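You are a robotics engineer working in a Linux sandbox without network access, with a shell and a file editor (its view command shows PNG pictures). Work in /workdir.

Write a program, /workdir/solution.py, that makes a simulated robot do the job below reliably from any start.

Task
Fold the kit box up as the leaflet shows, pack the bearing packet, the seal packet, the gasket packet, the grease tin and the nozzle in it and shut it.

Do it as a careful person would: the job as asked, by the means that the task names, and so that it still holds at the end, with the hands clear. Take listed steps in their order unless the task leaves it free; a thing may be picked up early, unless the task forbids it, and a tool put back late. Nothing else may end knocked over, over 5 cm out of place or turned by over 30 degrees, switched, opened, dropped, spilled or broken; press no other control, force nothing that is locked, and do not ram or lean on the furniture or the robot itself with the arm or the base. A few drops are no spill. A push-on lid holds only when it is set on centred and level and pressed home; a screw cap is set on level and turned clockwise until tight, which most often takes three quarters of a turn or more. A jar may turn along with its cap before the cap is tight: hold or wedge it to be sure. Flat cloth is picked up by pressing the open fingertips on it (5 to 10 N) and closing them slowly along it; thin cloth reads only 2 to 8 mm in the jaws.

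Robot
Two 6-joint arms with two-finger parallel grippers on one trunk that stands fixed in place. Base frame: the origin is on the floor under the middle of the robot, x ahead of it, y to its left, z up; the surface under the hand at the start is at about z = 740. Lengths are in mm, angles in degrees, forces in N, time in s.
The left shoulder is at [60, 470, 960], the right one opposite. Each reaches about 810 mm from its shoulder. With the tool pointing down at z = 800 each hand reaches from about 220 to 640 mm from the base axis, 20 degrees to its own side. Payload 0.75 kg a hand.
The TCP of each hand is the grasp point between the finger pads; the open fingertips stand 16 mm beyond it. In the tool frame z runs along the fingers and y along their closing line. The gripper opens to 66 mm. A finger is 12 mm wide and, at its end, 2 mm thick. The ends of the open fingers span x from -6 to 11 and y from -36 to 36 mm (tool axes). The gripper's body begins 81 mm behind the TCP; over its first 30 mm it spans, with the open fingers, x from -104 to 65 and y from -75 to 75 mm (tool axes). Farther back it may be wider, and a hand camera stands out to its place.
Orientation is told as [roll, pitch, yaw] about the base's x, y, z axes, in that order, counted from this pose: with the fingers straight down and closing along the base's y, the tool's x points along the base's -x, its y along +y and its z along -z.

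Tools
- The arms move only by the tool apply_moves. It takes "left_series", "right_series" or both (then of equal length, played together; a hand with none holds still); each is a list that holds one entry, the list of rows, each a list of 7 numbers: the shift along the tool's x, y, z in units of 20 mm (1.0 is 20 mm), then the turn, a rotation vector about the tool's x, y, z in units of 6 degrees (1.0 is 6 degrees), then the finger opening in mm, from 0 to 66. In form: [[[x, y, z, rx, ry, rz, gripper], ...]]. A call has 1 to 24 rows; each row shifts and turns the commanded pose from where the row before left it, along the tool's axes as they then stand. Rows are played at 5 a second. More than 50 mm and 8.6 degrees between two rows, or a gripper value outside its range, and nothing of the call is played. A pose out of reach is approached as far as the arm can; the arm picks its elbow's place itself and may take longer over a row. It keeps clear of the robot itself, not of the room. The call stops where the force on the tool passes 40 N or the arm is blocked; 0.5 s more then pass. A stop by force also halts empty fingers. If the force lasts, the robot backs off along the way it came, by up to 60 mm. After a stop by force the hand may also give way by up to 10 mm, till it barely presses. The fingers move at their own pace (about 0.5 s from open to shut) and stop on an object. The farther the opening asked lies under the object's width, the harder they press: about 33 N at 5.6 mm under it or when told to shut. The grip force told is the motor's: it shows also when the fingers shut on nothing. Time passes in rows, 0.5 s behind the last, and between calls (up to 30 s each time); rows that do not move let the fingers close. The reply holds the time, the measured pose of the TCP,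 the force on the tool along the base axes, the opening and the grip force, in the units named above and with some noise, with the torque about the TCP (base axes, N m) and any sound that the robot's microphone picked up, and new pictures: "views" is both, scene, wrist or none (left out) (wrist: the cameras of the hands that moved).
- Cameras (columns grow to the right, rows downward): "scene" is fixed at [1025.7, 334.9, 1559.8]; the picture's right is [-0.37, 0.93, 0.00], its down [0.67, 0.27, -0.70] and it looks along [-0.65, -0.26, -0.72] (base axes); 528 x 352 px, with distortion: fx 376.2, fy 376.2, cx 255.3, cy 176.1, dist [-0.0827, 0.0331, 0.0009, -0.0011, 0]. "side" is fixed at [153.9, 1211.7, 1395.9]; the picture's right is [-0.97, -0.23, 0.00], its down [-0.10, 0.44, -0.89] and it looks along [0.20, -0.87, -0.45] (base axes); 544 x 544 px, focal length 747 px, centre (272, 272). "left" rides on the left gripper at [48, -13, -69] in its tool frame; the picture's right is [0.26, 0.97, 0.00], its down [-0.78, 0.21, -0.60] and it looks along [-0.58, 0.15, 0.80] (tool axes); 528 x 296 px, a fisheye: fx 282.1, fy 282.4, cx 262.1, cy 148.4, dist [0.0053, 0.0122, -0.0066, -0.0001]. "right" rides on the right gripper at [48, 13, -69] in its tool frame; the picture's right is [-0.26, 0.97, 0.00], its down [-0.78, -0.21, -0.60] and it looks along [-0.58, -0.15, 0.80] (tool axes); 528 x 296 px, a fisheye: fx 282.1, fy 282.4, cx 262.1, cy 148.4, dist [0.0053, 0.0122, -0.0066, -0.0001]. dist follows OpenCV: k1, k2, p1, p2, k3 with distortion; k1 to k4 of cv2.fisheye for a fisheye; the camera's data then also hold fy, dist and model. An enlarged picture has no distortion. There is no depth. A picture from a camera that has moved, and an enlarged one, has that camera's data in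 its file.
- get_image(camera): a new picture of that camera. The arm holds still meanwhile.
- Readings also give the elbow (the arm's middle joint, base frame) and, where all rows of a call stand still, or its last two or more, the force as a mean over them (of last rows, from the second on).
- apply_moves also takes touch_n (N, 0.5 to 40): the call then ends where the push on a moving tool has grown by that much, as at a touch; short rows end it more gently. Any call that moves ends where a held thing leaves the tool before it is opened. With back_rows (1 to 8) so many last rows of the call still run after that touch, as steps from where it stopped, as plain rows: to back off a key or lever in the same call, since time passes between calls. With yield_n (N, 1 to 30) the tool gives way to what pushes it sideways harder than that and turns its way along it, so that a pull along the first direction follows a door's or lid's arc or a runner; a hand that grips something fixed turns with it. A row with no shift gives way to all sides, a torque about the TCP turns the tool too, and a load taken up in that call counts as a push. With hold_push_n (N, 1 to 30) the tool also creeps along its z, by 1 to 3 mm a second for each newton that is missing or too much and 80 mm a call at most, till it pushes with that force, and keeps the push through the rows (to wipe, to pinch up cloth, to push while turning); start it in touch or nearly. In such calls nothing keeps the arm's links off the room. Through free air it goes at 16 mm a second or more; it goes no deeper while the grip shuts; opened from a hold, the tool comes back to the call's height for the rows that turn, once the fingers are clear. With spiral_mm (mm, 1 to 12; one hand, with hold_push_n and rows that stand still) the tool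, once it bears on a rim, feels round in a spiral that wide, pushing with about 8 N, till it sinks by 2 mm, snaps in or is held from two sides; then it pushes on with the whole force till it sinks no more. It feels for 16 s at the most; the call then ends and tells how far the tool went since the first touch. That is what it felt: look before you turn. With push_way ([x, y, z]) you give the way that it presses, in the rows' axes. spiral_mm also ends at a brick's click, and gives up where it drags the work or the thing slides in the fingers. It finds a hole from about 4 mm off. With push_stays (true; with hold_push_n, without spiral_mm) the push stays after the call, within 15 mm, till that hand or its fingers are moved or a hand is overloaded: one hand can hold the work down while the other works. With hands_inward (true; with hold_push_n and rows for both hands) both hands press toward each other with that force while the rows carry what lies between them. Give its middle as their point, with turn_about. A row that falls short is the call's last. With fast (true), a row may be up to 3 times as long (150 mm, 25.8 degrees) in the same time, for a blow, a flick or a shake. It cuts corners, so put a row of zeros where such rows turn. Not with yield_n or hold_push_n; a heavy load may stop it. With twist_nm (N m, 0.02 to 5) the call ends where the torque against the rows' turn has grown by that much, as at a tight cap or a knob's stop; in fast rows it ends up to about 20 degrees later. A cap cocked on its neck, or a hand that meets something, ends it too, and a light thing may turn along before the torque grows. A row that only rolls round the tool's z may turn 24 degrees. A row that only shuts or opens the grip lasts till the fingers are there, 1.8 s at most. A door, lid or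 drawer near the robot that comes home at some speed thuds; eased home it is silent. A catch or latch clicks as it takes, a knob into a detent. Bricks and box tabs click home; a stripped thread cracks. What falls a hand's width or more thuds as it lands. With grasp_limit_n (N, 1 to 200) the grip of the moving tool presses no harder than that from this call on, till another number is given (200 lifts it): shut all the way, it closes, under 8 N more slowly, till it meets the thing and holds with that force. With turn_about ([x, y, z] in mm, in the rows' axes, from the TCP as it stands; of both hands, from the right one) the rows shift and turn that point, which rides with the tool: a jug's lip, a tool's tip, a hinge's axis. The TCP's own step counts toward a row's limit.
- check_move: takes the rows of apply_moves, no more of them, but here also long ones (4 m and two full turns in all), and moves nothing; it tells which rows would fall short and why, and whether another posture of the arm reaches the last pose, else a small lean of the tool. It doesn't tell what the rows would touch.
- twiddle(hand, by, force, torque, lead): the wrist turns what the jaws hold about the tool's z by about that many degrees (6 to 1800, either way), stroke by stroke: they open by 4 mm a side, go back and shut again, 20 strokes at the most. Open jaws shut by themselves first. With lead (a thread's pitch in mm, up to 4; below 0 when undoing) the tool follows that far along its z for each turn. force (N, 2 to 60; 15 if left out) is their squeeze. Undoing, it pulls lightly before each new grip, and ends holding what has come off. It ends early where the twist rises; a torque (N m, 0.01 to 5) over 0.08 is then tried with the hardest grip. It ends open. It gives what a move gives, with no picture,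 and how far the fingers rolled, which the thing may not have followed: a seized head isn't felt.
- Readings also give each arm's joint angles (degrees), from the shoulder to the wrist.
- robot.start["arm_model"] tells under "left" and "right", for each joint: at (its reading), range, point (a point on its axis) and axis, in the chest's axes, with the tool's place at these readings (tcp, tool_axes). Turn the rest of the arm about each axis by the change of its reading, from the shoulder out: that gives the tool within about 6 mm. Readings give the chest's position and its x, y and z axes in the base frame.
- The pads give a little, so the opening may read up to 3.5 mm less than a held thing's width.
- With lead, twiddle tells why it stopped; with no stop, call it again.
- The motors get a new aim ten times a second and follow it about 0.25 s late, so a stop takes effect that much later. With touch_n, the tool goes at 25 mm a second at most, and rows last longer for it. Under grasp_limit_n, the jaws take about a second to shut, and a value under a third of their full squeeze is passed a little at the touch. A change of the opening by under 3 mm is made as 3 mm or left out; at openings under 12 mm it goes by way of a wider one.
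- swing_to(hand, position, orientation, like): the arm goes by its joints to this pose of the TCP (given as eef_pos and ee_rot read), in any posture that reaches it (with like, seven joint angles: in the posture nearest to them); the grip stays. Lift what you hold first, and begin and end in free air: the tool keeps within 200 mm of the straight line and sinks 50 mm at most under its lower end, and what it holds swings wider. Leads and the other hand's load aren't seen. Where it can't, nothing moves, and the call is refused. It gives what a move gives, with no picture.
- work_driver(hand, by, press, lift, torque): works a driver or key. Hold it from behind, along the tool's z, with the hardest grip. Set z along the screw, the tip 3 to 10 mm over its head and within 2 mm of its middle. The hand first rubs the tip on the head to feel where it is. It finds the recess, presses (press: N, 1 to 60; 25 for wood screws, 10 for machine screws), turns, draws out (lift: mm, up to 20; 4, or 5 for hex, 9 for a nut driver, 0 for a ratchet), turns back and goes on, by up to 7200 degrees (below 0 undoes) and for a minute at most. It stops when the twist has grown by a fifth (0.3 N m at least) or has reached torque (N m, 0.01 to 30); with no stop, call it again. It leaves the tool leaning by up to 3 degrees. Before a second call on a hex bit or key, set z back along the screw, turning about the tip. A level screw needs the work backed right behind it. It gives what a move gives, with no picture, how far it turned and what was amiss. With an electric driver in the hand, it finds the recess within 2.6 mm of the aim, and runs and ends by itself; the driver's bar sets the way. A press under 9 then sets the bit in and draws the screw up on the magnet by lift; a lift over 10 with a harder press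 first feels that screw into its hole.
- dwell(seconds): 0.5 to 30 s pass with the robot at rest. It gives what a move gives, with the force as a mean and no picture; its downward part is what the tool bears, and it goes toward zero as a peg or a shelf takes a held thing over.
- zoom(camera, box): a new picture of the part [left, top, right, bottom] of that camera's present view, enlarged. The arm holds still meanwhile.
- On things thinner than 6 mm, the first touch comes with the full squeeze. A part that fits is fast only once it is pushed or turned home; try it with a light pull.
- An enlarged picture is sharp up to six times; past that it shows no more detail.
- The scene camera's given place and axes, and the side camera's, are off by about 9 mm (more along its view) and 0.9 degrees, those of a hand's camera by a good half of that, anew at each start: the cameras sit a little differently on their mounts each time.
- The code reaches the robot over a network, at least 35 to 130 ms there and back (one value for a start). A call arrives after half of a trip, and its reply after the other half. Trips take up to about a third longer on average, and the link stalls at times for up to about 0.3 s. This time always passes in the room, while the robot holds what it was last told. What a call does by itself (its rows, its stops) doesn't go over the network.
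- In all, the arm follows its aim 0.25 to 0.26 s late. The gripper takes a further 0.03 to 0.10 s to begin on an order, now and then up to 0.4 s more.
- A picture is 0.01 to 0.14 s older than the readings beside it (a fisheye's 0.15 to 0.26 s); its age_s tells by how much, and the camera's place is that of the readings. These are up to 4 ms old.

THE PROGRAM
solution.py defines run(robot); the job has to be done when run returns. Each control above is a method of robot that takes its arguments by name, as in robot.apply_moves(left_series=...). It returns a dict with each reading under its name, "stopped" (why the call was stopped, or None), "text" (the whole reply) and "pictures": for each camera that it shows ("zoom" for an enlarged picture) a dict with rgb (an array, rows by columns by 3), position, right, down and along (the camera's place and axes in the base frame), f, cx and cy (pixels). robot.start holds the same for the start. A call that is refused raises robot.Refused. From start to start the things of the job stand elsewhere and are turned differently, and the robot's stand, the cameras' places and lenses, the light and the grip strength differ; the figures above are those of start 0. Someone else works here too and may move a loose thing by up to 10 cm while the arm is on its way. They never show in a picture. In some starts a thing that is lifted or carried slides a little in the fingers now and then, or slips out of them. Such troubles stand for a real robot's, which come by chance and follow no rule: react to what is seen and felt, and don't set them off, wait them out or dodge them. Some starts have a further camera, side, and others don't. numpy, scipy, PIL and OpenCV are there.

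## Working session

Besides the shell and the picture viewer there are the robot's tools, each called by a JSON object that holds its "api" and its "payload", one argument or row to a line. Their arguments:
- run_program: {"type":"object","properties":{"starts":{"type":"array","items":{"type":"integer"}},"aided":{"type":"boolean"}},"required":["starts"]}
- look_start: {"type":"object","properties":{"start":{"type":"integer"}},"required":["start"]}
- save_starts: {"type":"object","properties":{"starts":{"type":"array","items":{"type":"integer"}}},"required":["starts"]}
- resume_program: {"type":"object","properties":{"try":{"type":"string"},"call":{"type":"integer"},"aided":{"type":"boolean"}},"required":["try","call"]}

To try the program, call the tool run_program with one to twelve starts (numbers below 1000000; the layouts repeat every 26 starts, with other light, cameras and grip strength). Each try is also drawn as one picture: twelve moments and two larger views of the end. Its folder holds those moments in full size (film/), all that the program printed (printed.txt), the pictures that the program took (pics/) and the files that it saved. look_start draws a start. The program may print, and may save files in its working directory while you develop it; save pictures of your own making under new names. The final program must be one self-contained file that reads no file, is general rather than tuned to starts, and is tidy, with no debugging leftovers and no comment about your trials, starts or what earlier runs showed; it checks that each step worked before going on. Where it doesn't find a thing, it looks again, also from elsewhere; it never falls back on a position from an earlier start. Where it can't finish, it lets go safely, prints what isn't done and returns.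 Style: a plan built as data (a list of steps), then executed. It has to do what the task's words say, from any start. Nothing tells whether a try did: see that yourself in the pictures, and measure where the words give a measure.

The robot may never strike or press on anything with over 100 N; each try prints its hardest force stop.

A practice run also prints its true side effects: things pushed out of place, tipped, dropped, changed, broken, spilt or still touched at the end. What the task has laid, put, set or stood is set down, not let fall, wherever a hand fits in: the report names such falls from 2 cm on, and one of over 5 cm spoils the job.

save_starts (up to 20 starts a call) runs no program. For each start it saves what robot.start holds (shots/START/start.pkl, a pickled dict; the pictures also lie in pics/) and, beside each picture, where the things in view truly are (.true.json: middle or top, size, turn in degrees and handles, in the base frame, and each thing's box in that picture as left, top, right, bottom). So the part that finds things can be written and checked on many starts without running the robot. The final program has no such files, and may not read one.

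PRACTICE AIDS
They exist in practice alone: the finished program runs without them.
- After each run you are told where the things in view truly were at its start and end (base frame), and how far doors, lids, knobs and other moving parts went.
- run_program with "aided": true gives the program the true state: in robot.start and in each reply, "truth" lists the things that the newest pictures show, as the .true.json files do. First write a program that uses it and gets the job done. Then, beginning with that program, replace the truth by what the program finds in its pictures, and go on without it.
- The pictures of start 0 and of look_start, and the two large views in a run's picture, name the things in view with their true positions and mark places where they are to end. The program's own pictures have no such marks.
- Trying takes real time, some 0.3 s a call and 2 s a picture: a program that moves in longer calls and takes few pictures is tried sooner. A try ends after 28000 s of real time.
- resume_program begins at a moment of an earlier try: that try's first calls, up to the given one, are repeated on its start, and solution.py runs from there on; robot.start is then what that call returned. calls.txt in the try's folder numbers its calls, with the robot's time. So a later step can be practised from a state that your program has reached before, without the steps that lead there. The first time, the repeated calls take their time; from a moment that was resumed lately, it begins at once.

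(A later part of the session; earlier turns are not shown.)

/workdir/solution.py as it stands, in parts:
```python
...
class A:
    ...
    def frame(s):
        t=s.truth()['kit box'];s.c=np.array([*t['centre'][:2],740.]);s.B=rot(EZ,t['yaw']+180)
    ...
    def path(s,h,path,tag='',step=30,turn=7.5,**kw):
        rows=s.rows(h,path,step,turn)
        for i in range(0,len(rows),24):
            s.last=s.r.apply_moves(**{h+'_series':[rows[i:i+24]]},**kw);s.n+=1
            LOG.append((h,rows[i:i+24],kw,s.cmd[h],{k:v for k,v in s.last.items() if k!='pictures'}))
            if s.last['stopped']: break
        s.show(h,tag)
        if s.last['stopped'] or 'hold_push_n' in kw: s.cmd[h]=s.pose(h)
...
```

```bash
cd /workdir; cat > dev/core.py <<'E'
import cv2
import numpy as np
from scipy import ndimage
from scipy.optimize import least_squares
from scipy.spatial.transform import Rotation

# ---------------------------------------------------------------- geometry

EX, EY, EZ = np.eye(3)
DOWN = np.diag([-1.0, 1.0, -1.0])
MIRROR = np.diag([1.0, -1.0, 1.0])
BENCH_Z = 740.0


class Failed(Exception):
    """A step that could not be done."""


def vec(*values):
    return np.array(values, float)


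def unit(v):
    v = np.asarray(v, float)
    return v / np.linalg.norm(v)


def turn_by(rotvec):
    """Rotation matrix of a rotation vector in degrees."""
    return cv2.Rodrigues(np.radians(np.asarray(rotvec, float)))[0]


def turn(axis, degrees):
    return turn_by(np.asarray(axis, float) * degrees)


def turn_of(matrix):
    """Rotation vector in degrees of a rotation matrix."""
    return np.degrees(Rotation.from_matrix(matrix).as_rotvec())


def wrap(degrees):
    return (degrees + 180.0) % 360.0 - 180.0


def tool_axes(along, closing):
    """Tool orientation with the fingers along one direction, closing as near as can be along another."""
    z = unit(along)
    y = unit(closing - z * np.dot(closing, z))
    return np.column_stack([np.cross(y, z), y, z])


class Pose:
    """A rigid frame: origin p and axes R (columns)."""

    def __init__(self, p, R):
        self.p, self.R = np.asarray(p, float), R

    def __mul__(self, other):
        return Pose(self.p + self.R @ other.p, self.R @ other.R)

    def __call__(self, points):
        return np.asarray(points, float) @ self.R.T + self.p

    def inverse(self):
        return Pose(-self.R.T @ self.p, self.R.T)

    def shifted(self, shift):
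        return Pose(self.p + shift, self.R)

    def nudged(self, six):
        """Shifted, and turned about its own origin, along the outer axes."""
        return Pose(self.p + six[:3], turn_by(six[3:]) @ self.R)

    def minus(self, other):
        return np.r_[self.p - other.p, turn_of(self.R @ other.R.T)]

    def about(self, point, axis, degrees):
        R = turn(axis, degrees)
        return Pose(point + R @ (self.p - point), R @ self.R)


def on_bench(x, y, yaw):
    return Pose([x, y, BENCH_Z], turn(EZ, yaw))


def placed(point, R, spot):
    """The tool pose of orientation R that has the tool's own point 'spot' at 'point'."""
    return Pose(np.asarray(point, float) - R @ spot, R)


# ---------------------------------------------------------------- the arms

SHOULDER = vec(60, -470, 960)
FLANGE = turn(EY, -90) @ DOWN
JOINT_LOW = vec(-170, -95, 22, -170, -100, -170)
JOINT_HIGH = vec(170, 67, 174, 170, 121, 170)
JOINT_FRICTION = vec(0.26, 0.75, 0.54, 0.27, 0.16, 0.42)
JOINT_PACE = vec(4, 4, 5, 7, 6, 7)


def forward(hand, q):
    waist = turn(EZ, q[0])
    forearm = waist @ turn(EY, q[1] + q[2] - 90)
    wrist = SHOULDER + waist @ turn(EY, q[1]) @ vec(60, 0, 300) + 300 * forearm[:, 0]
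    R = forearm @ turn(EX, q[3]) @ turn(EY, q[4]) @ turn(EX, q[5]) @ FLANGE
    p = wrist + 200 * R[:, 2]
    return Pose(p, R) if hand == "right" else Pose(MIRROR @ p, MIRROR @ R @ MIRROR)


def inverse(hand, pose, near=None):
    """Joint angles for a tool pose, the wrist as near to 'near' as can be; None out of reach."""
    p, R = (pose.p, pose.R) if hand == "right" else (MIRROR @ pose.p, MIRROR @ pose.R @ MIRROR)
    wrist = p - 200 * R[:, 2] - SHOULDER
    upper, span = np.hypot(60, 300), np.linalg.norm(wrist)
    if not 60 < span < upper + 299:
        return None
    lift = np.degrees(np.arcsin(wrist[2] / span) + np.arccos((upper**2 + span**2 - 9e4) / (2 * upper * span)))
    bend = np.degrees(np.arccos((upper**2 + 9e4 - span**2) / (600 * upper)))
    q = [np.degrees(np.arctan2(wrist[1], wrist[0])), 78.69 - lift, 191.31 - bend]
    M = (turn(EZ, q[0]) @ turn(EY, q[1] + q[2] - 90)).T @ R @ FLANGE.T
    roll, pitch, spin = np.degrees([np.arctan2(M[1, 0], -M[2, 0]), np.arccos(np.clip(M[0, 0], -1, 1)),
                                    np.arctan2(M[0, 1], M[0, 2])])
    ways = [np.r_[q, roll, pitch, spin], np.r_[q, wrap(roll + 180), -pitch, wrap(spin + 180)]]
    return min(ways, key=lambda way: abs(way[3] - (0 if near is None else near[3])))


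def sag(q):
    """How far the joints hang behind their command under the arm's weight."""
    upper = 0.306 * np.sin(np.radians(q[1] + 11.3))
    fore = 0.3 * np.cos(np.radians(q[1] + q[2] - 90))
    hand = 0.2 * forward("right", np.r_[0, q[1:]]).R[0, 2]
    return vec(0, 0.13 + 3.83 * upper + 0.59 * fore + 0.56 * hand, -0.26 + 2.93 * fore + 1.2 * hand, 0, 0, 0)


class Arm:
    """One arm: what it reads, what it has been told, and the errors that calibration has found in it."""

    def __init__(self, name):
        self.name = name
        self.sign = 1 if name == "left" else -1
        self.errors = np.zeros(18)
        self.side = np.zeros(6)
        self.trim = np.zeros(6)
        self.grip = self.width = 66.0
        self.reading = self.goal = self.command = self.force = None

    def read(self, reply):
        q = np.delete(np.array(reply[self.name + "_joint angles"], float), 2)
        told = Pose(reply[self.name + "_eef_pos"],
                    Rotation.from_euler("xyz", reply[self.name + "_ee_rot"], degrees=True).as_matrix() @ DOWN)
        here = forward(self.name, q)
        weight = vec(10, 10, 10, 20, 20, 20)
        slopes = np.column_stack([forward(self.name, q + 0.01 * e).minus(here) * 100 * weight for e in np.eye(6)])
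        self.reading = q + np.linalg.solve(slopes.T @ slopes + 400 * np.eye(6), slopes.T @ (told.minus(here) * weight))
        self.width = reply[self.name + "_width"]
        self.force = np.array(reply[self.name + "_wrist_force"], float)

    def joints(self):
        return self.reading + self.errors[:6] - self.errors[12:] * self.side

    def pose(self):
        """Where the tool truly is."""
        return forward(self.name, self.joints())

    def target(self):
        """Where the tool was last sent."""
        return forward(self.name, self.goal)

    def mount(self, errors=None):
        """The hand camera in the tool frame."""
        s = self.sign
        along = unit(vec(-0.577, 0.153 * s, 0.802))
        right = unit(np.cross(along, EZ)) * (1 if np.cross(along, EZ)[1] > 0 else -1)
        nominal = Pose([48, -13 * s, -69], np.column_stack([right, np.cross(along, right), along]))
        return nominal.nudged((self.errors if errors is None else errors)[6:12])

    def solve(self, pose, near=None):
        q = inverse(self.name, pose, self.goal if near is None else near)
        if q is None or np.any(q - self.errors[:6] < JOINT_LOW) or np.any(q - self.errors[:6] > JOINT_HIGH):
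            return None
        return q

    def rows_to(self, q, grip):
        """Rows that bring the joints truly to q: the command leads by the sag, the play and the friction."""
        self.side = np.clip(self.side + (q - self.goal) / 0.06, -1, 1)
        self.goal, self.grip = q, grip
        lead = (JOINT_FRICTION + self.errors[12:]) * self.side - sag(q) + self.trim
        aim = forward(self.name, q - self.errors[:6] + lead)
        shift, spin = aim.p - self.command.p, turn_of(self.command.R.T @ aim.R)
        count = max(1, int(np.ceil(max(np.linalg.norm(shift) / 49, np.linalg.norm(spin) / 8.5))))
        rows = []
        for i in range(count):
            axes = self.command.R @ turn_by(spin * i / count)
            rows.append([float(v) for v in np.r_[axes.T @ shift / count / 20, spin / count / 6, grip]])
        self.command = aim
        return rows


class Rig:
    """Both arms, moved in true coordinates."""

    def __init__(self, robot):
        self.robot = robot
        self.left, self.right = self.arms = Arm("left"), Arm("right")
        self.heard = ""
        self.take(robot.start)

    def take(self, reply):
        self.reply = reply
        self.heard += reply["text"]
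        for arm in self.arms:
            arm.read(reply)

    def swing(self, arm, pose):
        """Go through free air to a pose; this also fixes the command, which rows can only shift."""
        q = arm.solve(pose, np.zeros(6))
        before = arm.joints()
        arm.command = forward(arm.name, q - arm.errors[:6] - sag(q))
        orientation = Rotation.from_matrix(arm.command.R @ DOWN).as_euler("xyz", degrees=True)
        self.take(self.robot.swing_to(hand=arm.name, position=arm.command.p.tolist(), orientation=orientation.tolist(),
                                      like=np.insert(q, 2, 0).tolist()))
        arm.side, arm.trim = np.sign(q - before), np.zeros(6)
        arm.goal = arm.joints()

    def play(self, tracks, rest=0, **options):
        """Play {arm: [(joint angles, opening), ...]}, a row each, both arms in step."""
        series = {arm: [] for arm in tracks}
        for i in range(max(map(len, tracks.values())) + rest):
            steps = {arm: arm.rows_to(*track[min(i, len(track) - 1)]) for arm, track in tracks.items()}
            for arm, rows in steps.items():
                series[arm] += rows + [[0.0] * 6 + [arm.grip]] * (max(map(len, steps.values())) - len(rows))
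        for i in range(0, len(next(iter(series.values()))), 24):
            self.take(self.robot.apply_moves(**{arm.name + "_series": [rows[i:i + 24]] for arm, rows in series.items()},
                                             **options))
            if self.reply["stopped"]:
                for arm in tracks:
                    arm.goal = arm.joints()
                    arm.command = forward(arm.name, arm.reading - sag(arm.goal))
                return False
        return True

    def line(self, arm, poses, grip=None, pace=20.0, spin=6.0):
        """The track along straight lines through poses, at so many mm and degrees a row."""
        track, here, q = [], arm.target(), arm.goal
        grips = grip if isinstance(grip, list) else [arm.grip if grip is None else grip] * len(poses)
        for pose, opening in zip(poses, grips):
            step = pose.minus(here)
            count = max(1, int(np.ceil(max(np.linalg.norm(step[:3]) / pace, np.linalg.norm(step[3:]) / spin) - 0.01)))
            for i in range(1, count + 1):
                q = arm.solve(here.nudged(step * i / count), q)
                if q is None:
                    raise Failed(f"the {arm.name} hand can't reach {pose.p.round()}")
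                track.append((q, float(opening)))
            here = pose
        return track

    def arc(self, arm, pose, grip=None):
        """The track to a pose along which all joints turn evenly."""
        q = arm.solve(pose, np.zeros(6))
        if q is None:
            raise Failed(f"the {arm.name} hand can't reach {pose.p.round()}")
        shares = np.linspace(0, 1, 13)
        way = [forward(arm.name, arm.goal + (q - arm.goal) * share) for share in shares]
        steps = np.array([b.minus(a) for a, b in zip(way, way[1:])])
        count = int(np.ceil(max(np.max(np.abs(q - arm.goal) / JOINT_PACE), 12 * np.linalg.norm(steps[:, :3], axis=1).max() / 38,
                                12 * np.linalg.norm(steps[:, 3:], axis=1).max() / 7.5, 1)))
        arm.trim = np.zeros(6)
        return [(arm.goal + (q - arm.goal) * i / count, arm.grip if grip is None else float(grip)) for i in range(1, count + 1)]

    def move(self, arm, poses, grip=None, pace=20.0, spin=6.0, **options):
        return self.play({arm: self.line(arm, poses if isinstance(poses, list) else [poses], grip, pace, spin)}, **options)

    def travel(self, arm, pose, grip=None, rest=0):
        return self.play({arm: self.arc(arm, pose, grip)}, rest)

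    def settle(self, arm, within=0.8):
        """In free air, take out what the joints still miss of their goal."""
        for _ in range(3):
            if np.linalg.norm(arm.pose().p - arm.target().p) < within:
                return
            miss = arm.goal - arm.reading - arm.errors[:6] + arm.errors[12:] * arm.side
            goal, arm.goal = arm.goal, arm.goal - miss
            arm.trim += np.where(np.abs(miss) > 0.12, miss, miss * (miss * arm.side > 0))
            arm.goal = np.where(np.abs(miss) > 0.12, arm.goal, goal)
            self.play({arm: [(goal, arm.grip)]}, rest=1)
E
cat > dev/vision.py <<'E'


# ---------------------------------------------------------------- cameras

class View:
    """A picture with its camera's lens and pose."""

    def __init__(self, picture, pose=None):
        self.rgb = picture["rgb"]
        self.lens = {key: picture.get(key) for key in ("f", "fy", "cx", "cy", "dist", "model")}
        self.pose = pose or Pose(picture["position"], np.column_stack([picture[k] for k in ("right", "down", "along")]))

    def project(self, points, pose=None):
        pose, lens = pose or self.pose, self.lens
        x, y, z = np.moveaxis((points - pose.p) @ pose.R, -1, 0)
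        k = lens["dist"]
        if lens["model"] == "fisheye":
            radius = np.hypot(x, y) + 1e-9
            angle = np.minimum(np.arctan2(radius, z), 1.6)
            scale = angle * (1 + k[0] * angle**2 + k[1] * angle**4 + k[2] * angle**6 + k[3] * angle**8) / radius
            x, y = x * scale, y * scale
        else:
            x, y = x / np.maximum(z, 1), y / np.maximum(z, 1)
            if k is not None:
                r2 = np.minimum(x * x + y * y, 2)
                scale = 1 + k[0] * r2 + k[1] * r2**2 + k[4] * r2**3
                x, y = (x * scale + 2 * k[2] * x * y + k[3] * (r2 + 2 * x * x),
                        y * scale + k[2] * (r2 + 2 * y * y) + 2 * k[3] * x * y)
        return np.stack([lens["cx"] + lens["f"] * x, lens["cy"] + (lens["fy"] or lens["f"]) * y], -1)


def sample(image, pixels, outside=None):
    """The image's values at an array of pixels."""
    grid = np.clip(pixels, -1e4, 1e4).astype("f4").reshape(len(pixels), -1, 2)
    border = {"borderMode": cv2.BORDER_REPLICATE} if outside is None else {"borderValue": (outside,) * 3}
    return cv2.remap(image, grid, None, cv2.INTER_LINEAR, **border).reshape(pixels.shape[:-1] + image.shape[2:])


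def peaks(response, offsets, reach):
    """For each row of edge responses the offset and the height of its best peak, near ones preferred."""
    k = np.clip(np.argmax(response * np.exp(-0.5 * (offsets / reach) ** 2), 1), 1, len(offsets) - 2)
    before, at, after = (response[np.arange(len(k)), k + d] for d in (-1, 0, 1))
    shift = np.clip(0.5 * (before - after) / np.minimum(before - 2 * at + after, -1e-6), -1, 1)
    return offsets[k] + shift * (offsets[1] - offsets[0]), at * (before > 0) * (after > 0)


def normals(view, points, ahead, pose):
    """Pixels of edge points, and the unit normals there (to the right of the way ahead)."""
    pixels = view.project(points, pose)
    way = view.project(ahead, pose) - pixels
    way /= np.linalg.norm(way, axis=1, keepdims=True) + 1e-9
    return pixels, np.column_stack([-way[:, 1], way[:, 0]])


def refine(error, start, prior, weights, scale, steps):
    """Robust Gauss-Newton from 'start' with the prior information 'prior' about zero; gives the data's information too."""
    x = start
    for _ in range(3):
        miss = error(x)
        slopes = np.column_stack([(error(x + e) - miss) / e.sum() for e in np.diag(steps)])
        weight = weights / (1 + (miss / scale) ** 2) / scale**2
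        information = slopes.T @ (slopes * weight[:, None])
        x = x - np.linalg.solve(information + prior, slopes.T @ (weight * miss) + prior @ x)
    return x, information, error(x)


def finger_edges(width):
    """Points along the fingertips' outline in the tool frame, and points a little farther along it."""
    points, ahead = [], []
    for s in (-1, 1):
        y = s * (width / 2 - 0.15)
        for a, b, count in (((14.1, y + s * 15.25, -14), (8.15, y + s * 2, 16), 14), ((8.15, y, 16), (-1.6, y, 16), 5),
                            ((-1.6, y, 16), (-16.2, y + s * 4.1, -24), 12)):
            way = vec(*b) - a
            points += [a + way * share for share in np.linspace(0.12, 0.88, count)]
            ahead += [p + 0.01 * s * way for p in points[-count:]]
    return np.array(points), np.array(ahead)


def fit_fingers(view, mount, width):
    """The camera's offset from 'mount' that lays the fingertips' outline on the picture, with its information."""
    points, ahead = finger_edges(width)
    light = cv2.GaussianBlur(view.rgb.max(2).astype("f4"), (0, 0), 0.8)
    soft = cv2.GaussianBlur(np.minimum(light, 130), (0, 0), 2.5)
    tries = [np.r_[mount.R @ (a, b, c), 0, 0, 0] for a in np.arange(-12, 13, 2.0) for b in np.arange(-12, 13, 2.0)
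             for c in np.arange(-28, 29, 4.0)]

    def contrast(x):
        pixels, normal = normals(view, points, ahead, mount.nudged(x))
        return np.mean(sample(soft, pixels + 3 * normal) - sample(soft, pixels - 3 * normal))

    x = max(tries, key=contrast)
    prior = np.diag(vec(15, 15, 15, 0.6, 0.6, 0.6) ** -2)
    for reach in (12, 6, 3, 3):
        pixels, normal = normals(view, points, ahead, mount.nudged(x))
        offsets = np.arange(-reach, reach + 0.1, 0.5)
        profile = sample(light, pixels[:, None] + offsets[:, None] * normal[:, None])
        shift, height = peaks(ndimage.gaussian_filter1d(profile, 2, axis=1, order=1), offsets, reach)
        found = pixels + shift[:, None] * normal
        x, information, miss = refine(lambda y: np.sum((view.project(points, mount.nudged(y)) - found) * normal, 1),
                                      x, prior, height > 4, reach / 4, [0.05] * 6)
    return x, information, np.mean((np.abs(miss) < 1) & (height > 4))


# ---------------------------------------------------------------- the flat blank

OUTLINE = [[(0, 180), (30, 180), (32, 183), (63, 183), (65, 180), (80.7, 180), (83, 135.3), (83, 128.5), (87.7, 128.5)],
           [(89.6, 128.5), (89.6, 137.7), (121.5, 137.7), (131.5, 118), (131.5, 78.5), (133.2, 78.5), (133.2, -78.7), (131.5, -78.7),
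            (131.5, -113), (121.5, -132.7), (89.6, -132.7)],
           [(90, -137), (100.5, -146.5), (111, -160), (121, -178), (121, -260.6), (82.3, -275.3), (82.3, -282.6),
            (77, -282.6), (65.7, -321.5), (0, -321.5)]]
CUTS = [[(87.7, 128.5), (87.7, 84)], [(89.6, 84), (89.6, 128.5)], [(89.6, -132.7), (89.6, -84)], [(86.5, -84), (86.5, -129)],
        [(29.2, 72.5), (65.8, 72.5), (65.8, 77.2), (29.2, 77.2), (29.2, 72.5)]]


def blank_edges(lines):
    points, ahead = [], []
    for line in lines:
        for a, b in zip(line, line[1:]):
            way = vec(*b, 3) - vec(*a, 3)
            count = int(np.linalg.norm(way) / 4)
            for share in (np.arange(count) + 0.5) / max(count, 1):
                p = vec(*a, 3) + way * share
                points += [p, p * (-1, 1, 1)]
                ahead += [p - 0.5 * unit(way), (p + 0.5 * unit(way)) * (-1, 1, 1)]
    return np.array(points), np.array(ahead)


def dark_mask(rgb):
    dark = (cv2.GaussianBlur(rgb.max(2), (0, 0), 1) < 55).astype("u1")
    return cv2.dilate(cv2.morphologyEx(dark, cv2.MORPH_OPEN, np.ones((7, 7), "u1")), np.ones((9, 9), "u1"))


def fit_blank(view, camera, doubt):
    """The camera's pose in the flat blank's frame, starting from 'camera', with its information and the edge points found."""
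    brown = cv2.GaussianBlur(view.rgb[..., 0].astype("f4") - view.rgb[..., 2], (0, 0), 0.7)
    brown /= np.percentile(brown, 92)
    hidden = dark_mask(view.rgb).astype("f4")
    x, prior = np.zeros(6), np.diag(doubt**-2.0)
    for reach, blur in ((50, 3), (35, 3), (20, 2), (12, 1.5), (8, 1), (4, 0.7), (3, 0.7), (3, 0.7)):
        points, ahead = blank_edges(OUTLINE + (CUTS if reach < 10 else []))
        pixels, normal = normals(view, points, ahead, camera.nudged(x))
        offsets = np.arange(-reach, reach + 0.1, 0.5)
        grid = pixels[:, None] + offsets[:, None] * normal[:, None]
        response = -5 * blur * ndimage.gaussian_filter1d(sample(brown, grid), 2 * blur, axis=1, order=1)
        shift, height = peaks(response * (sample(hidden, grid, 1) == 0), offsets, reach)
        found = pixels + shift[:, None] * normal
        x, information, miss = refine(lambda y: np.sum((view.project(points, camera.nudged(y)) - found) * normal, 1),
                                      x, prior, height > 0.25, reach / 4, [0.05] * 6)
    good = (height > 0.25) & (np.abs(miss) < 1.2)
    return camera.nudged(x), information, good.sum(), good.sum() / max(1, np.sum(sample(hidden, pixels, 1) == 0))


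def find_blank(views):
    """The flat blank's place and turn from fixed cameras, and how well its shape fits there."""
    step = 3.0
    xs, ys = np.meshgrid(np.arange(0, 950, step), np.arange(-700, 700, step), indexing="ij")
    votes = 0
    for view in views:
        top = sample(view.rgb, view.project(np.dstack([xs, ys, xs * 0 + BENCH_Z + 2])), 0).astype("f4")
        red, green, blue = np.moveaxis(top, -1, 0)
        votes = votes + 1.0 * ((red > 1.05 * green) & (red > 1.3 * blue) & (red > 70)) - 1.0 * ((green > 1.08 * red) & (green > 60))
    half = np.array(sum(OUTLINE, []), float)
    shape = np.vstack([half, half[::-1] * (-1, 1)]) + (0, 70)
    best = (-1,)
    for yaw in range(-180, 180, 3):
        inside = np.zeros((201, 201), "u1")
        cv2.fillPoly(inside, [np.round((shape @ turn(EZ, yaw)[:2, :2].T)[:, ::-1] / step * 8 + 800).astype("i4")], 1, shift=3)
        rim = cv2.dilate(inside, np.ones((13, 13), "u1")) - inside
        kernel = inside.astype("f4") - rim
        score = cv2.filter2D(votes.astype("f4"), -1, kernel, borderType=cv2.BORDER_CONSTANT) / np.abs(kernel).sum()
        i, j = np.unravel_index(np.argmax(score), score.shape)
        if score[i, j] > best[0]:
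            best = (score[i, j], vec(xs[i, j], ys[i, j], 0) + turn(EZ, yaw) @ vec(0, 70, 0), yaw)
    return vec(best[1][0], best[1][1], best[2]), best[0] / len(views)


# ---------------------------------------------------------------- calibration

ERROR_DOUBT = vec(1.2, 1, 1, 3, 2.5, 4, 10, 10, 10, 0.6, 0.6, 0.6, 0.08, 0.1, 0.15, 0.2, 0.2, 0.3)
ERROR_MEAN = np.r_[np.zeros(12), 0.06, 0.03, 0.1, 0.12, 0.1, 0.35]
LOOK_SLOP = vec(0.8, 0.8, 0.8, 0.2, 0.2, 0.2)


def whitener(information, slop):
    return np.linalg.cholesky(np.linalg.inv(np.linalg.inv(information + 1e-4 * np.eye(len(slop))) + np.diag(slop**2))).T


def solve_errors(arms, place, looks, fingers):
    """Both arms' joint offsets, camera mounts and play, and the blank's place, from all looks at the blank so far."""
    def misses(x):
        errors = dict(zip(arms, x[3:].reshape(2, 18)))
        parts = [(x[:3] - place) / (40, 40, 10)] + [(errors[arm] - ERROR_MEAN) / ERROR_DOUBT for arm in arms]
        parts += [white @ (errors[arm][6:12] - offset) for arm, offset, white in fingers]
        from_bench = on_bench(*x[:3]).inverse()
        for arm, reading, side, camera, white in looks:
            e = errors[arm]
            parts.append(white @ (from_bench * forward(arm.name, reading + e[:6] - e[12:] * side) * arm.mount(e)).minus(camera))
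        return np.concatenate(parts)

    fit = least_squares(misses, np.r_[place, arms[0].errors, arms[1].errors], loss="soft_l1", f_scale=2, max_nfev=8)
    for arm, errors in zip(arms, fit.x[3:].reshape(2, 18)):
        arm.errors = errors
    return fit.x[:3], fit.fun[-6 * len(looks):].reshape(-1, 6)
E
cat > dev/calib.py <<'E'


def rest_pose(arm):
    return Pose([290, 400 * arm.sign, 960], DOWN)


def look_pose(arm, point, distance, heading, slant, roll=0.0):
    """A tool pose whose camera sees 'point' above the fingertips, from 'distance' away."""
    R = turn(EZ, heading) @ turn(EY, slant) @ turn(EX, roll) @ DOWN
    mount = arm.mount()
    return Pose(point - R @ (mount.p + distance * mount.R @ unit(vec(0, -0.1, 1))), R)


CALIBRATION_LOOKS = [(0, 0, 300, 0), (-55, -10, 260, 12), (-110, -5, 240, -10), (-150, -25, 230, 15), (-60, -25, 215, -20),
                     (20, -15, 230, 10)]


def calibrate(rig):
    for arm in rig.arms:
        rig.swing(arm, rest_pose(arm))
    place, score = find_blank([View(rig.robot.get_image(camera="scene")["pictures"]["scene"])])
    log("blank", place, score)
    looks, fingers = [], []
    for arm in rig.arms:
        for k, (heading, slant, distance, roll) in enumerate(CALIBRATION_LOOKS):
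            box = on_bench(*place)
            point = max((box(vec(0, y, 0)) for y in (20, -130)), key=lambda p: p[1] * arm.sign)
            for tilt in range(0, 60, 5):
                pose = look_pose(arm, point, distance, heading * arm.sign, slant, roll * arm.sign)
                pose = pose.about(point, np.cross(EZ, unit((point - vec(60, 470 * arm.sign, 0)) * (1, 1, 0))), -tilt)
                if arm.solve(pose, np.zeros(6)) is not None:
                    break
            rig.travel(arm, pose, 66, rest=1)
            view = View(rig.robot.get_image(camera=arm.name)["pictures"][arm.name])
            if k == 0:
                offset, information, share = fit_fingers(view, arm.mount(np.zeros(18)), arm.width)
                fingers.append((arm, offset, whitener(information, vec(0.3, 0.3, 0.3, 0.1, 0.1, 0.1))))
                arm.errors[6:12] = offset
                log("fingers", offset, share)
            doubt = vec(15, 15, 15, 4, 4, 4) / (1 + k)**0.5
            camera, information, count, share = fit_blank(view, box.inverse() * arm.pose() * arm.mount(), doubt)
            log("look", k, tilt, pose.p, count, round(share, 2), camera.minus(box.inverse() * arm.pose() * arm.mount()), "track", arm.pose().minus(pose))
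            if count > 60 and share > 0.5:
                looks.append((arm, arm.reading, arm.side, camera, whitener(information, LOOK_SLOP)))
                place, misses = solve_errors(rig.arms, place, looks, fingers)
        rig.travel(arm, rest_pose(arm))
        log(arm.name, place, arm.errors.round(2).tolist(), misses.std())
    return place
E
cat > dev/devkit.py <<'E'


# ---------------------------------------------------------------- DEV ONLY
import pickle, time, os
np.set_printoptions(precision=1, suppress=True, linewidth=220)
def log(*a):
    with open('log.txt','a') as f: print(*a,file=f)
SHORT={'left side':'LS','right side':'RS','left front ear':'LFE','right front ear':'RFE','left back ear':'LBE','right back ear':'RBE','front wall':'FW','wall top':'WT','inner wall':'IW','back wall':'BW','lid':'LID','left lid wing':'LW','right lid wing':'RW','lid flap':'FL'}
def truth_str(tr):
    o=[]
    for t in tr or []:
        if t['name']=='kit box': o.insert(0,f"box{[int(v) for v in t['centre']]} y{wrap(t['yaw']+180):.0f} t{t['tilt']}")
        elif 'now' in t and abs(t['now'])>=1: o.append(f"{SHORT[t['name'][8:]]}={t['now']:.0f}")
    return ' '.join(o[:1]+sorted(o[1:]))
class Spy:
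    """wraps the robot, counts calls, keeps replies"""
    def __init__(s,robot): s.r=robot;s.start=robot.start;s.Refused=robot.Refused;s.n=0;s.calls=[];s.truth=robot.start.get('truth')
    def __getattr__(s,name):
        def f(**kw):
            r=getattr(s.r,name)(**kw);s.n+=1;s.truth=r.get('truth',s.truth)
            s.calls.append((name,kw,{k:v for k,v in r.items() if k!='pictures'}))
            if name in('apply_moves','swing_to','dwell'):
                ex=[x for x in r['text'].split('\n') if not x.startswith(('left_','right_','chest','t:','left joints','right joints'))]
                if ex or r['stopped']: log('   !!',s.n,r['stopped'] or '',*[e[:170] for e in ex])
            return r
        return f
def true_box(rig):
    t={t['name']:t for t in rig.robot.truth}['kit box'];return on_bench(t['centre'][0],t['centre'][1],t['yaw']+180)
def show(rig,arm,tag='',spot=(0,0,0),box=None):
    box=box or true_box(rig);P=arm.pose();T=arm.target();inv=box.inverse()
    log(rig.robot.n,tag,arm.name[0],'at',inv(P(spot)),'e',inv.R@(P(spot)-T(spot)),'F',inv.R@arm.force,'w',arm.width,'|',truth_str(rig.robot.truth))
def snap(rig,P,half=150,cam='scene',tag=''):
    v=View(rig.scene if cam=='scene' else rig.side);u=v.project(np.array([P]))[0];w=half*v.lens['f']/np.linalg.norm(P-v.pose.p)
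    r=rig.robot.zoom(camera=cam,box=[int(u[0]-w),int(u[1]-w*.66),int(u[0]+w),int(u[1]+w*.66)])
    log(rig.robot.n,'snap',tag,truth_str(r.get('truth')))
def pic(rig,arm,tag=''):
    r=rig.robot.get_image(camera=arm.name);p=r['pictures'][arm.name]
    log(rig.robot.n,'pic',tag,arm.name[0],truth_str(r.get('truth')))
    rig.shots.append((rig.robot.n,arm.name,p,arm.pose()*arm.mount(),arm.pose(),arm.width,r.get('truth')))
def checkpoint(rig,name,extra=None):
    rig.take(rig.robot.dwell(seconds=0.5))
    st={a.name:{k:((v.p,v.R) if isinstance(v,Pose) else v) for k,v in a.__dict__.items()} for a in rig.arms}
    pickle.dump((st,rig.scene,rig.side,rig.robot.n,extra),open(f'ck_{name}.pkl','wb'));log('CHECKPOINT',name,'call',rig.robot.n)
def restore(rig,blob):
    st,rig.scene,rig.side,rig.robot.n,extra=pickle.loads(blob)
    for a in rig.arms:
        a.__dict__.update(st[a.name]);a.command=Pose(*a.command)
    return extra
def dev_rig(robot):
    rig=Rig(Spy(robot));rig.shots=[]
    rig.scene=robot.start['pictures'].get('scene');rig.side=robot.start['pictures'].get('side');return rig
def finish(rig):
    pickle.dump(rig.robot.calls,open('calls.pkl','wb'))
    pickle.dump([(n,h,p,(c.p,c.R),(t.p,t.R),w,tr) for n,h,p,c,t,w,tr in rig.shots],open('shots.pkl','wb'))
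def run(robot):
    rig=dev_rig(robot)
    try: experiment(rig)
    except Exception:
        import traceback;log(traceback.format_exc())
    finish(rig)
E
cat > dev/build.sh <<'E'
#!/bin/bash
cd /workdir; cat dev/core.py dev/vision.py dev/calib.py dev/devkit.py "$@" > solution.py; python3 -m py_compile solution.py
E
chmod +x dev/build.sh
cat > tmp/e.py <<'E'
def experiment(rig):
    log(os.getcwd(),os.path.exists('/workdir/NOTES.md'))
    t=time.process_time()
    place=calibrate(rig)
    log(place,truth_str(rig.robot.truth),time.process_time()-t)
    checkpoint(rig,'cal',place)
E
dev/build.sh tmp/e.py; cat > tmp/t.py <<'E'
exec(open('solution.py').read())
import json
for s in range(0,26,1):
    d=pickle.load(open(f'shots/{s}/start.pkl','rb'));t=[t for t in json.load(open(f'shots/{s}/pics/000_scene.true.json'))['things'] if t['name']=='kit box'][0]
    t0=time.time();pl,sc=find_blank([View(d['pictures']['scene'])]);o=[]
    for h in ('left','right'):
        a=Arm(h);x,I,sh=fit_fingers(View(d['pictures'][h]),a.mount(),65.9);o+=[x[:3],round(sh,2)]
    print(s,pl[:2]-t['centre'][:2],wrap(pl[2]-t['yaw']-180),round(float(sc),2),*o,round(time.time()-t0,1))
d=pickle.load(open(f'shots/0/start.pkl','rb'));a=Arm('left');a.read(d);print(a.reading,a.pose().p,d['left_eef_pos'],(a.mount().R.T*1000))
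E
python3 tmp/t.py
```

```text
0 [16. 21.] -2.0 0.9 [ 3.8  3.7 -2.2] 1.0 [-2.   1.8  3.5] 1.0 1.2
1 [ 10.5 -26.1] 0.0 0.7 [  2.   -5.6 -10.3] 1.0 [-2.3 -1.5 -7.7] 1.0 1.2
2 [17.5 17.9] 0.0 0.9 [-2.1  4.1  4.7] 1.0 [ 2.1  6.2 -4.1] 1.0 1.2
3 [ 2. -7.] -2.0 0.96 [ 1.9 -4.4 -3.2] 1.0 [-14.3  -7.4  16.9] 1.0 1.2
4 [  0.  -13.4] 1.0 0.87 [-1.5 -3.4 -2.5] 0.9 [ 0.8 -5.3 -5. ] 1.0 1.2
5 [10.3 21.9] -1.0 0.94 [ 5.5  0.1 -3.9] 1.0 [-7.9 -1.9  6.4] 1.0 1.2
6 [  0. -23.] -2.0 0.84 [-1.9 -1.1  2.7] 1.0 [0.2 1.5 3.9] 0.95 1.2
7 [-7.2 -5.6] -1.0 0.9 [-4.6 -5.3  3.3] 1.0 [-5.8  4.   7.9] 1.0 1.2
8 [ 9.  25.1] 1.0 0.77 [ 0.1  2.4 -1.5] 0.98 [-3.   1.3  2.2] 1.0 1.2
9 [ 9.3 14.9] 0.0 0.89 [-8.5 -2.4  3.3] 1.0 [-4.8 -1.9  2.4] 1.0 1.2
10 [-6.9 -6.6] 0.0 0.86 [-2.   3.6  2.5] 0.98 [  5.   -0.3 -10.3] 1.0 1.2
11 [1.9 2.6] -1.0 0.93 [ 4.3  3.8 -4.1] 1.0 [-5.7  0.2 -1.9] 1.0 1.2
12 [-2.4 -4.5] 1.0 0.75 [-0.7 -0.2 -6.9] 1.0 [ 2.5 -2.   0.3] 1.0 1.2
13 [-13.1 -10.6] 0.0 0.93 [-4.5  3.3 10.3] 1.0 [ 2.  -6.1 -0.9] 1.0 1.2
14 [ 23.8 -22.6] 2.0 0.87 [-1.5  1.2 -0.6] 1.0 [ 4.2 -1.1 -5.5] 1.0 1.2
15 [ -8.1 -13.6] 1.0 0.57 [1.2 4.4 1. ] 1.0 [-4.1 -2.6  5.5] 0.97 1.2
16 [-3.4  3.5] 0.0 0.84 [-5.  -3.1  6.2] 1.0 [ 2.8  5.7 -5. ] 1.0 1.2
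17 [-6.3 20.4] 1.0 0.92 [-11.1   1.1  15.3] 1.0 [-1.1 -0.1  3.1] 1.0 1.2
18 [ 2.3 15.6] -1.0 0.91 [ 7.2  1.2 -4.6] 1.0 [-2.4 -8.1  5.5] 1.0 1.2
19 [ 8.9 -8.4] 1.0 0.69 [ 1.6  3.6 -9. ] 1.0 [ 3.1  4.  -5.1] 0.97 1.2
20 [ -1.6 -11.5] 2.0 0.9 [-1.4  4.9  0.6] 0.98 [ 0.2 -4.6  0.9] 1.0 1.1
21 [ 7.1 12.6] 1.0 0.85 [-4.8 -2.8  4.3] 1.0 [-6.4 -2.9 -1. ] 1.0 1.2
22 [-36.6 -23.5] 1.0 0.7 [ 9.1 -3.5 -5.7] 1.0 [-0.8 -3.1 -3.7] 0.98 1.1
23 [-8.7  7.9] 0.0 0.85 [ 6.5 -1.  -4.4] 1.0 [-1.  -0.   0.1] 0.98 1.2
24 [-16.9   4.4] 3.0 0.87 [ 7.5 -0.1  4.9] 0.95 [0.6 0.  3.7] 0.98 1.2
25 [ 0.4 22.5] 0.0 0.91 [ -2.7  -7.7 -10. ] 1.0 [-0.1  2.3  1.8] 1.0 1.1
[ 25.2   3.  100.2   0.1  78.   25. ] [388.9 315.  988. ] [388.8, 315.0, 988.0] [[ 256.3  966.6    0. ]
 [-775.4  205.6 -597.1]
 [-577.1  153.   802.2]]
```

```bash
cd /workdir; ls; ls dev tmp runs | head -80; wc -l dev/*.py solution.py
```

```text
__pycache__
dev
pics
runs
shots
solution.py
start0
tmp
dev:
base0.py
base1.py
build.sh
calib.py
core.py
devkit.py
flat.py
vision.py

runs:
003_start23
004_start23
005_start13
006_start0
007_start3
007_start6
008_start3
008_start6

tmp:
cal.py
e.py
fing.py
fits.pkl
m.png
mont.py
ov.py
ov0.png
ov1.png
ov2.png
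rect.png
rect.py
t.py
top.py
   31 dev/base0.py
  113 dev/base1.py
   48 dev/calib.py
  286 dev/core.py
   60 dev/devkit.py
   49 dev/flat.py
  204 dev/vision.py
  604 solution.py
 1395 total
```

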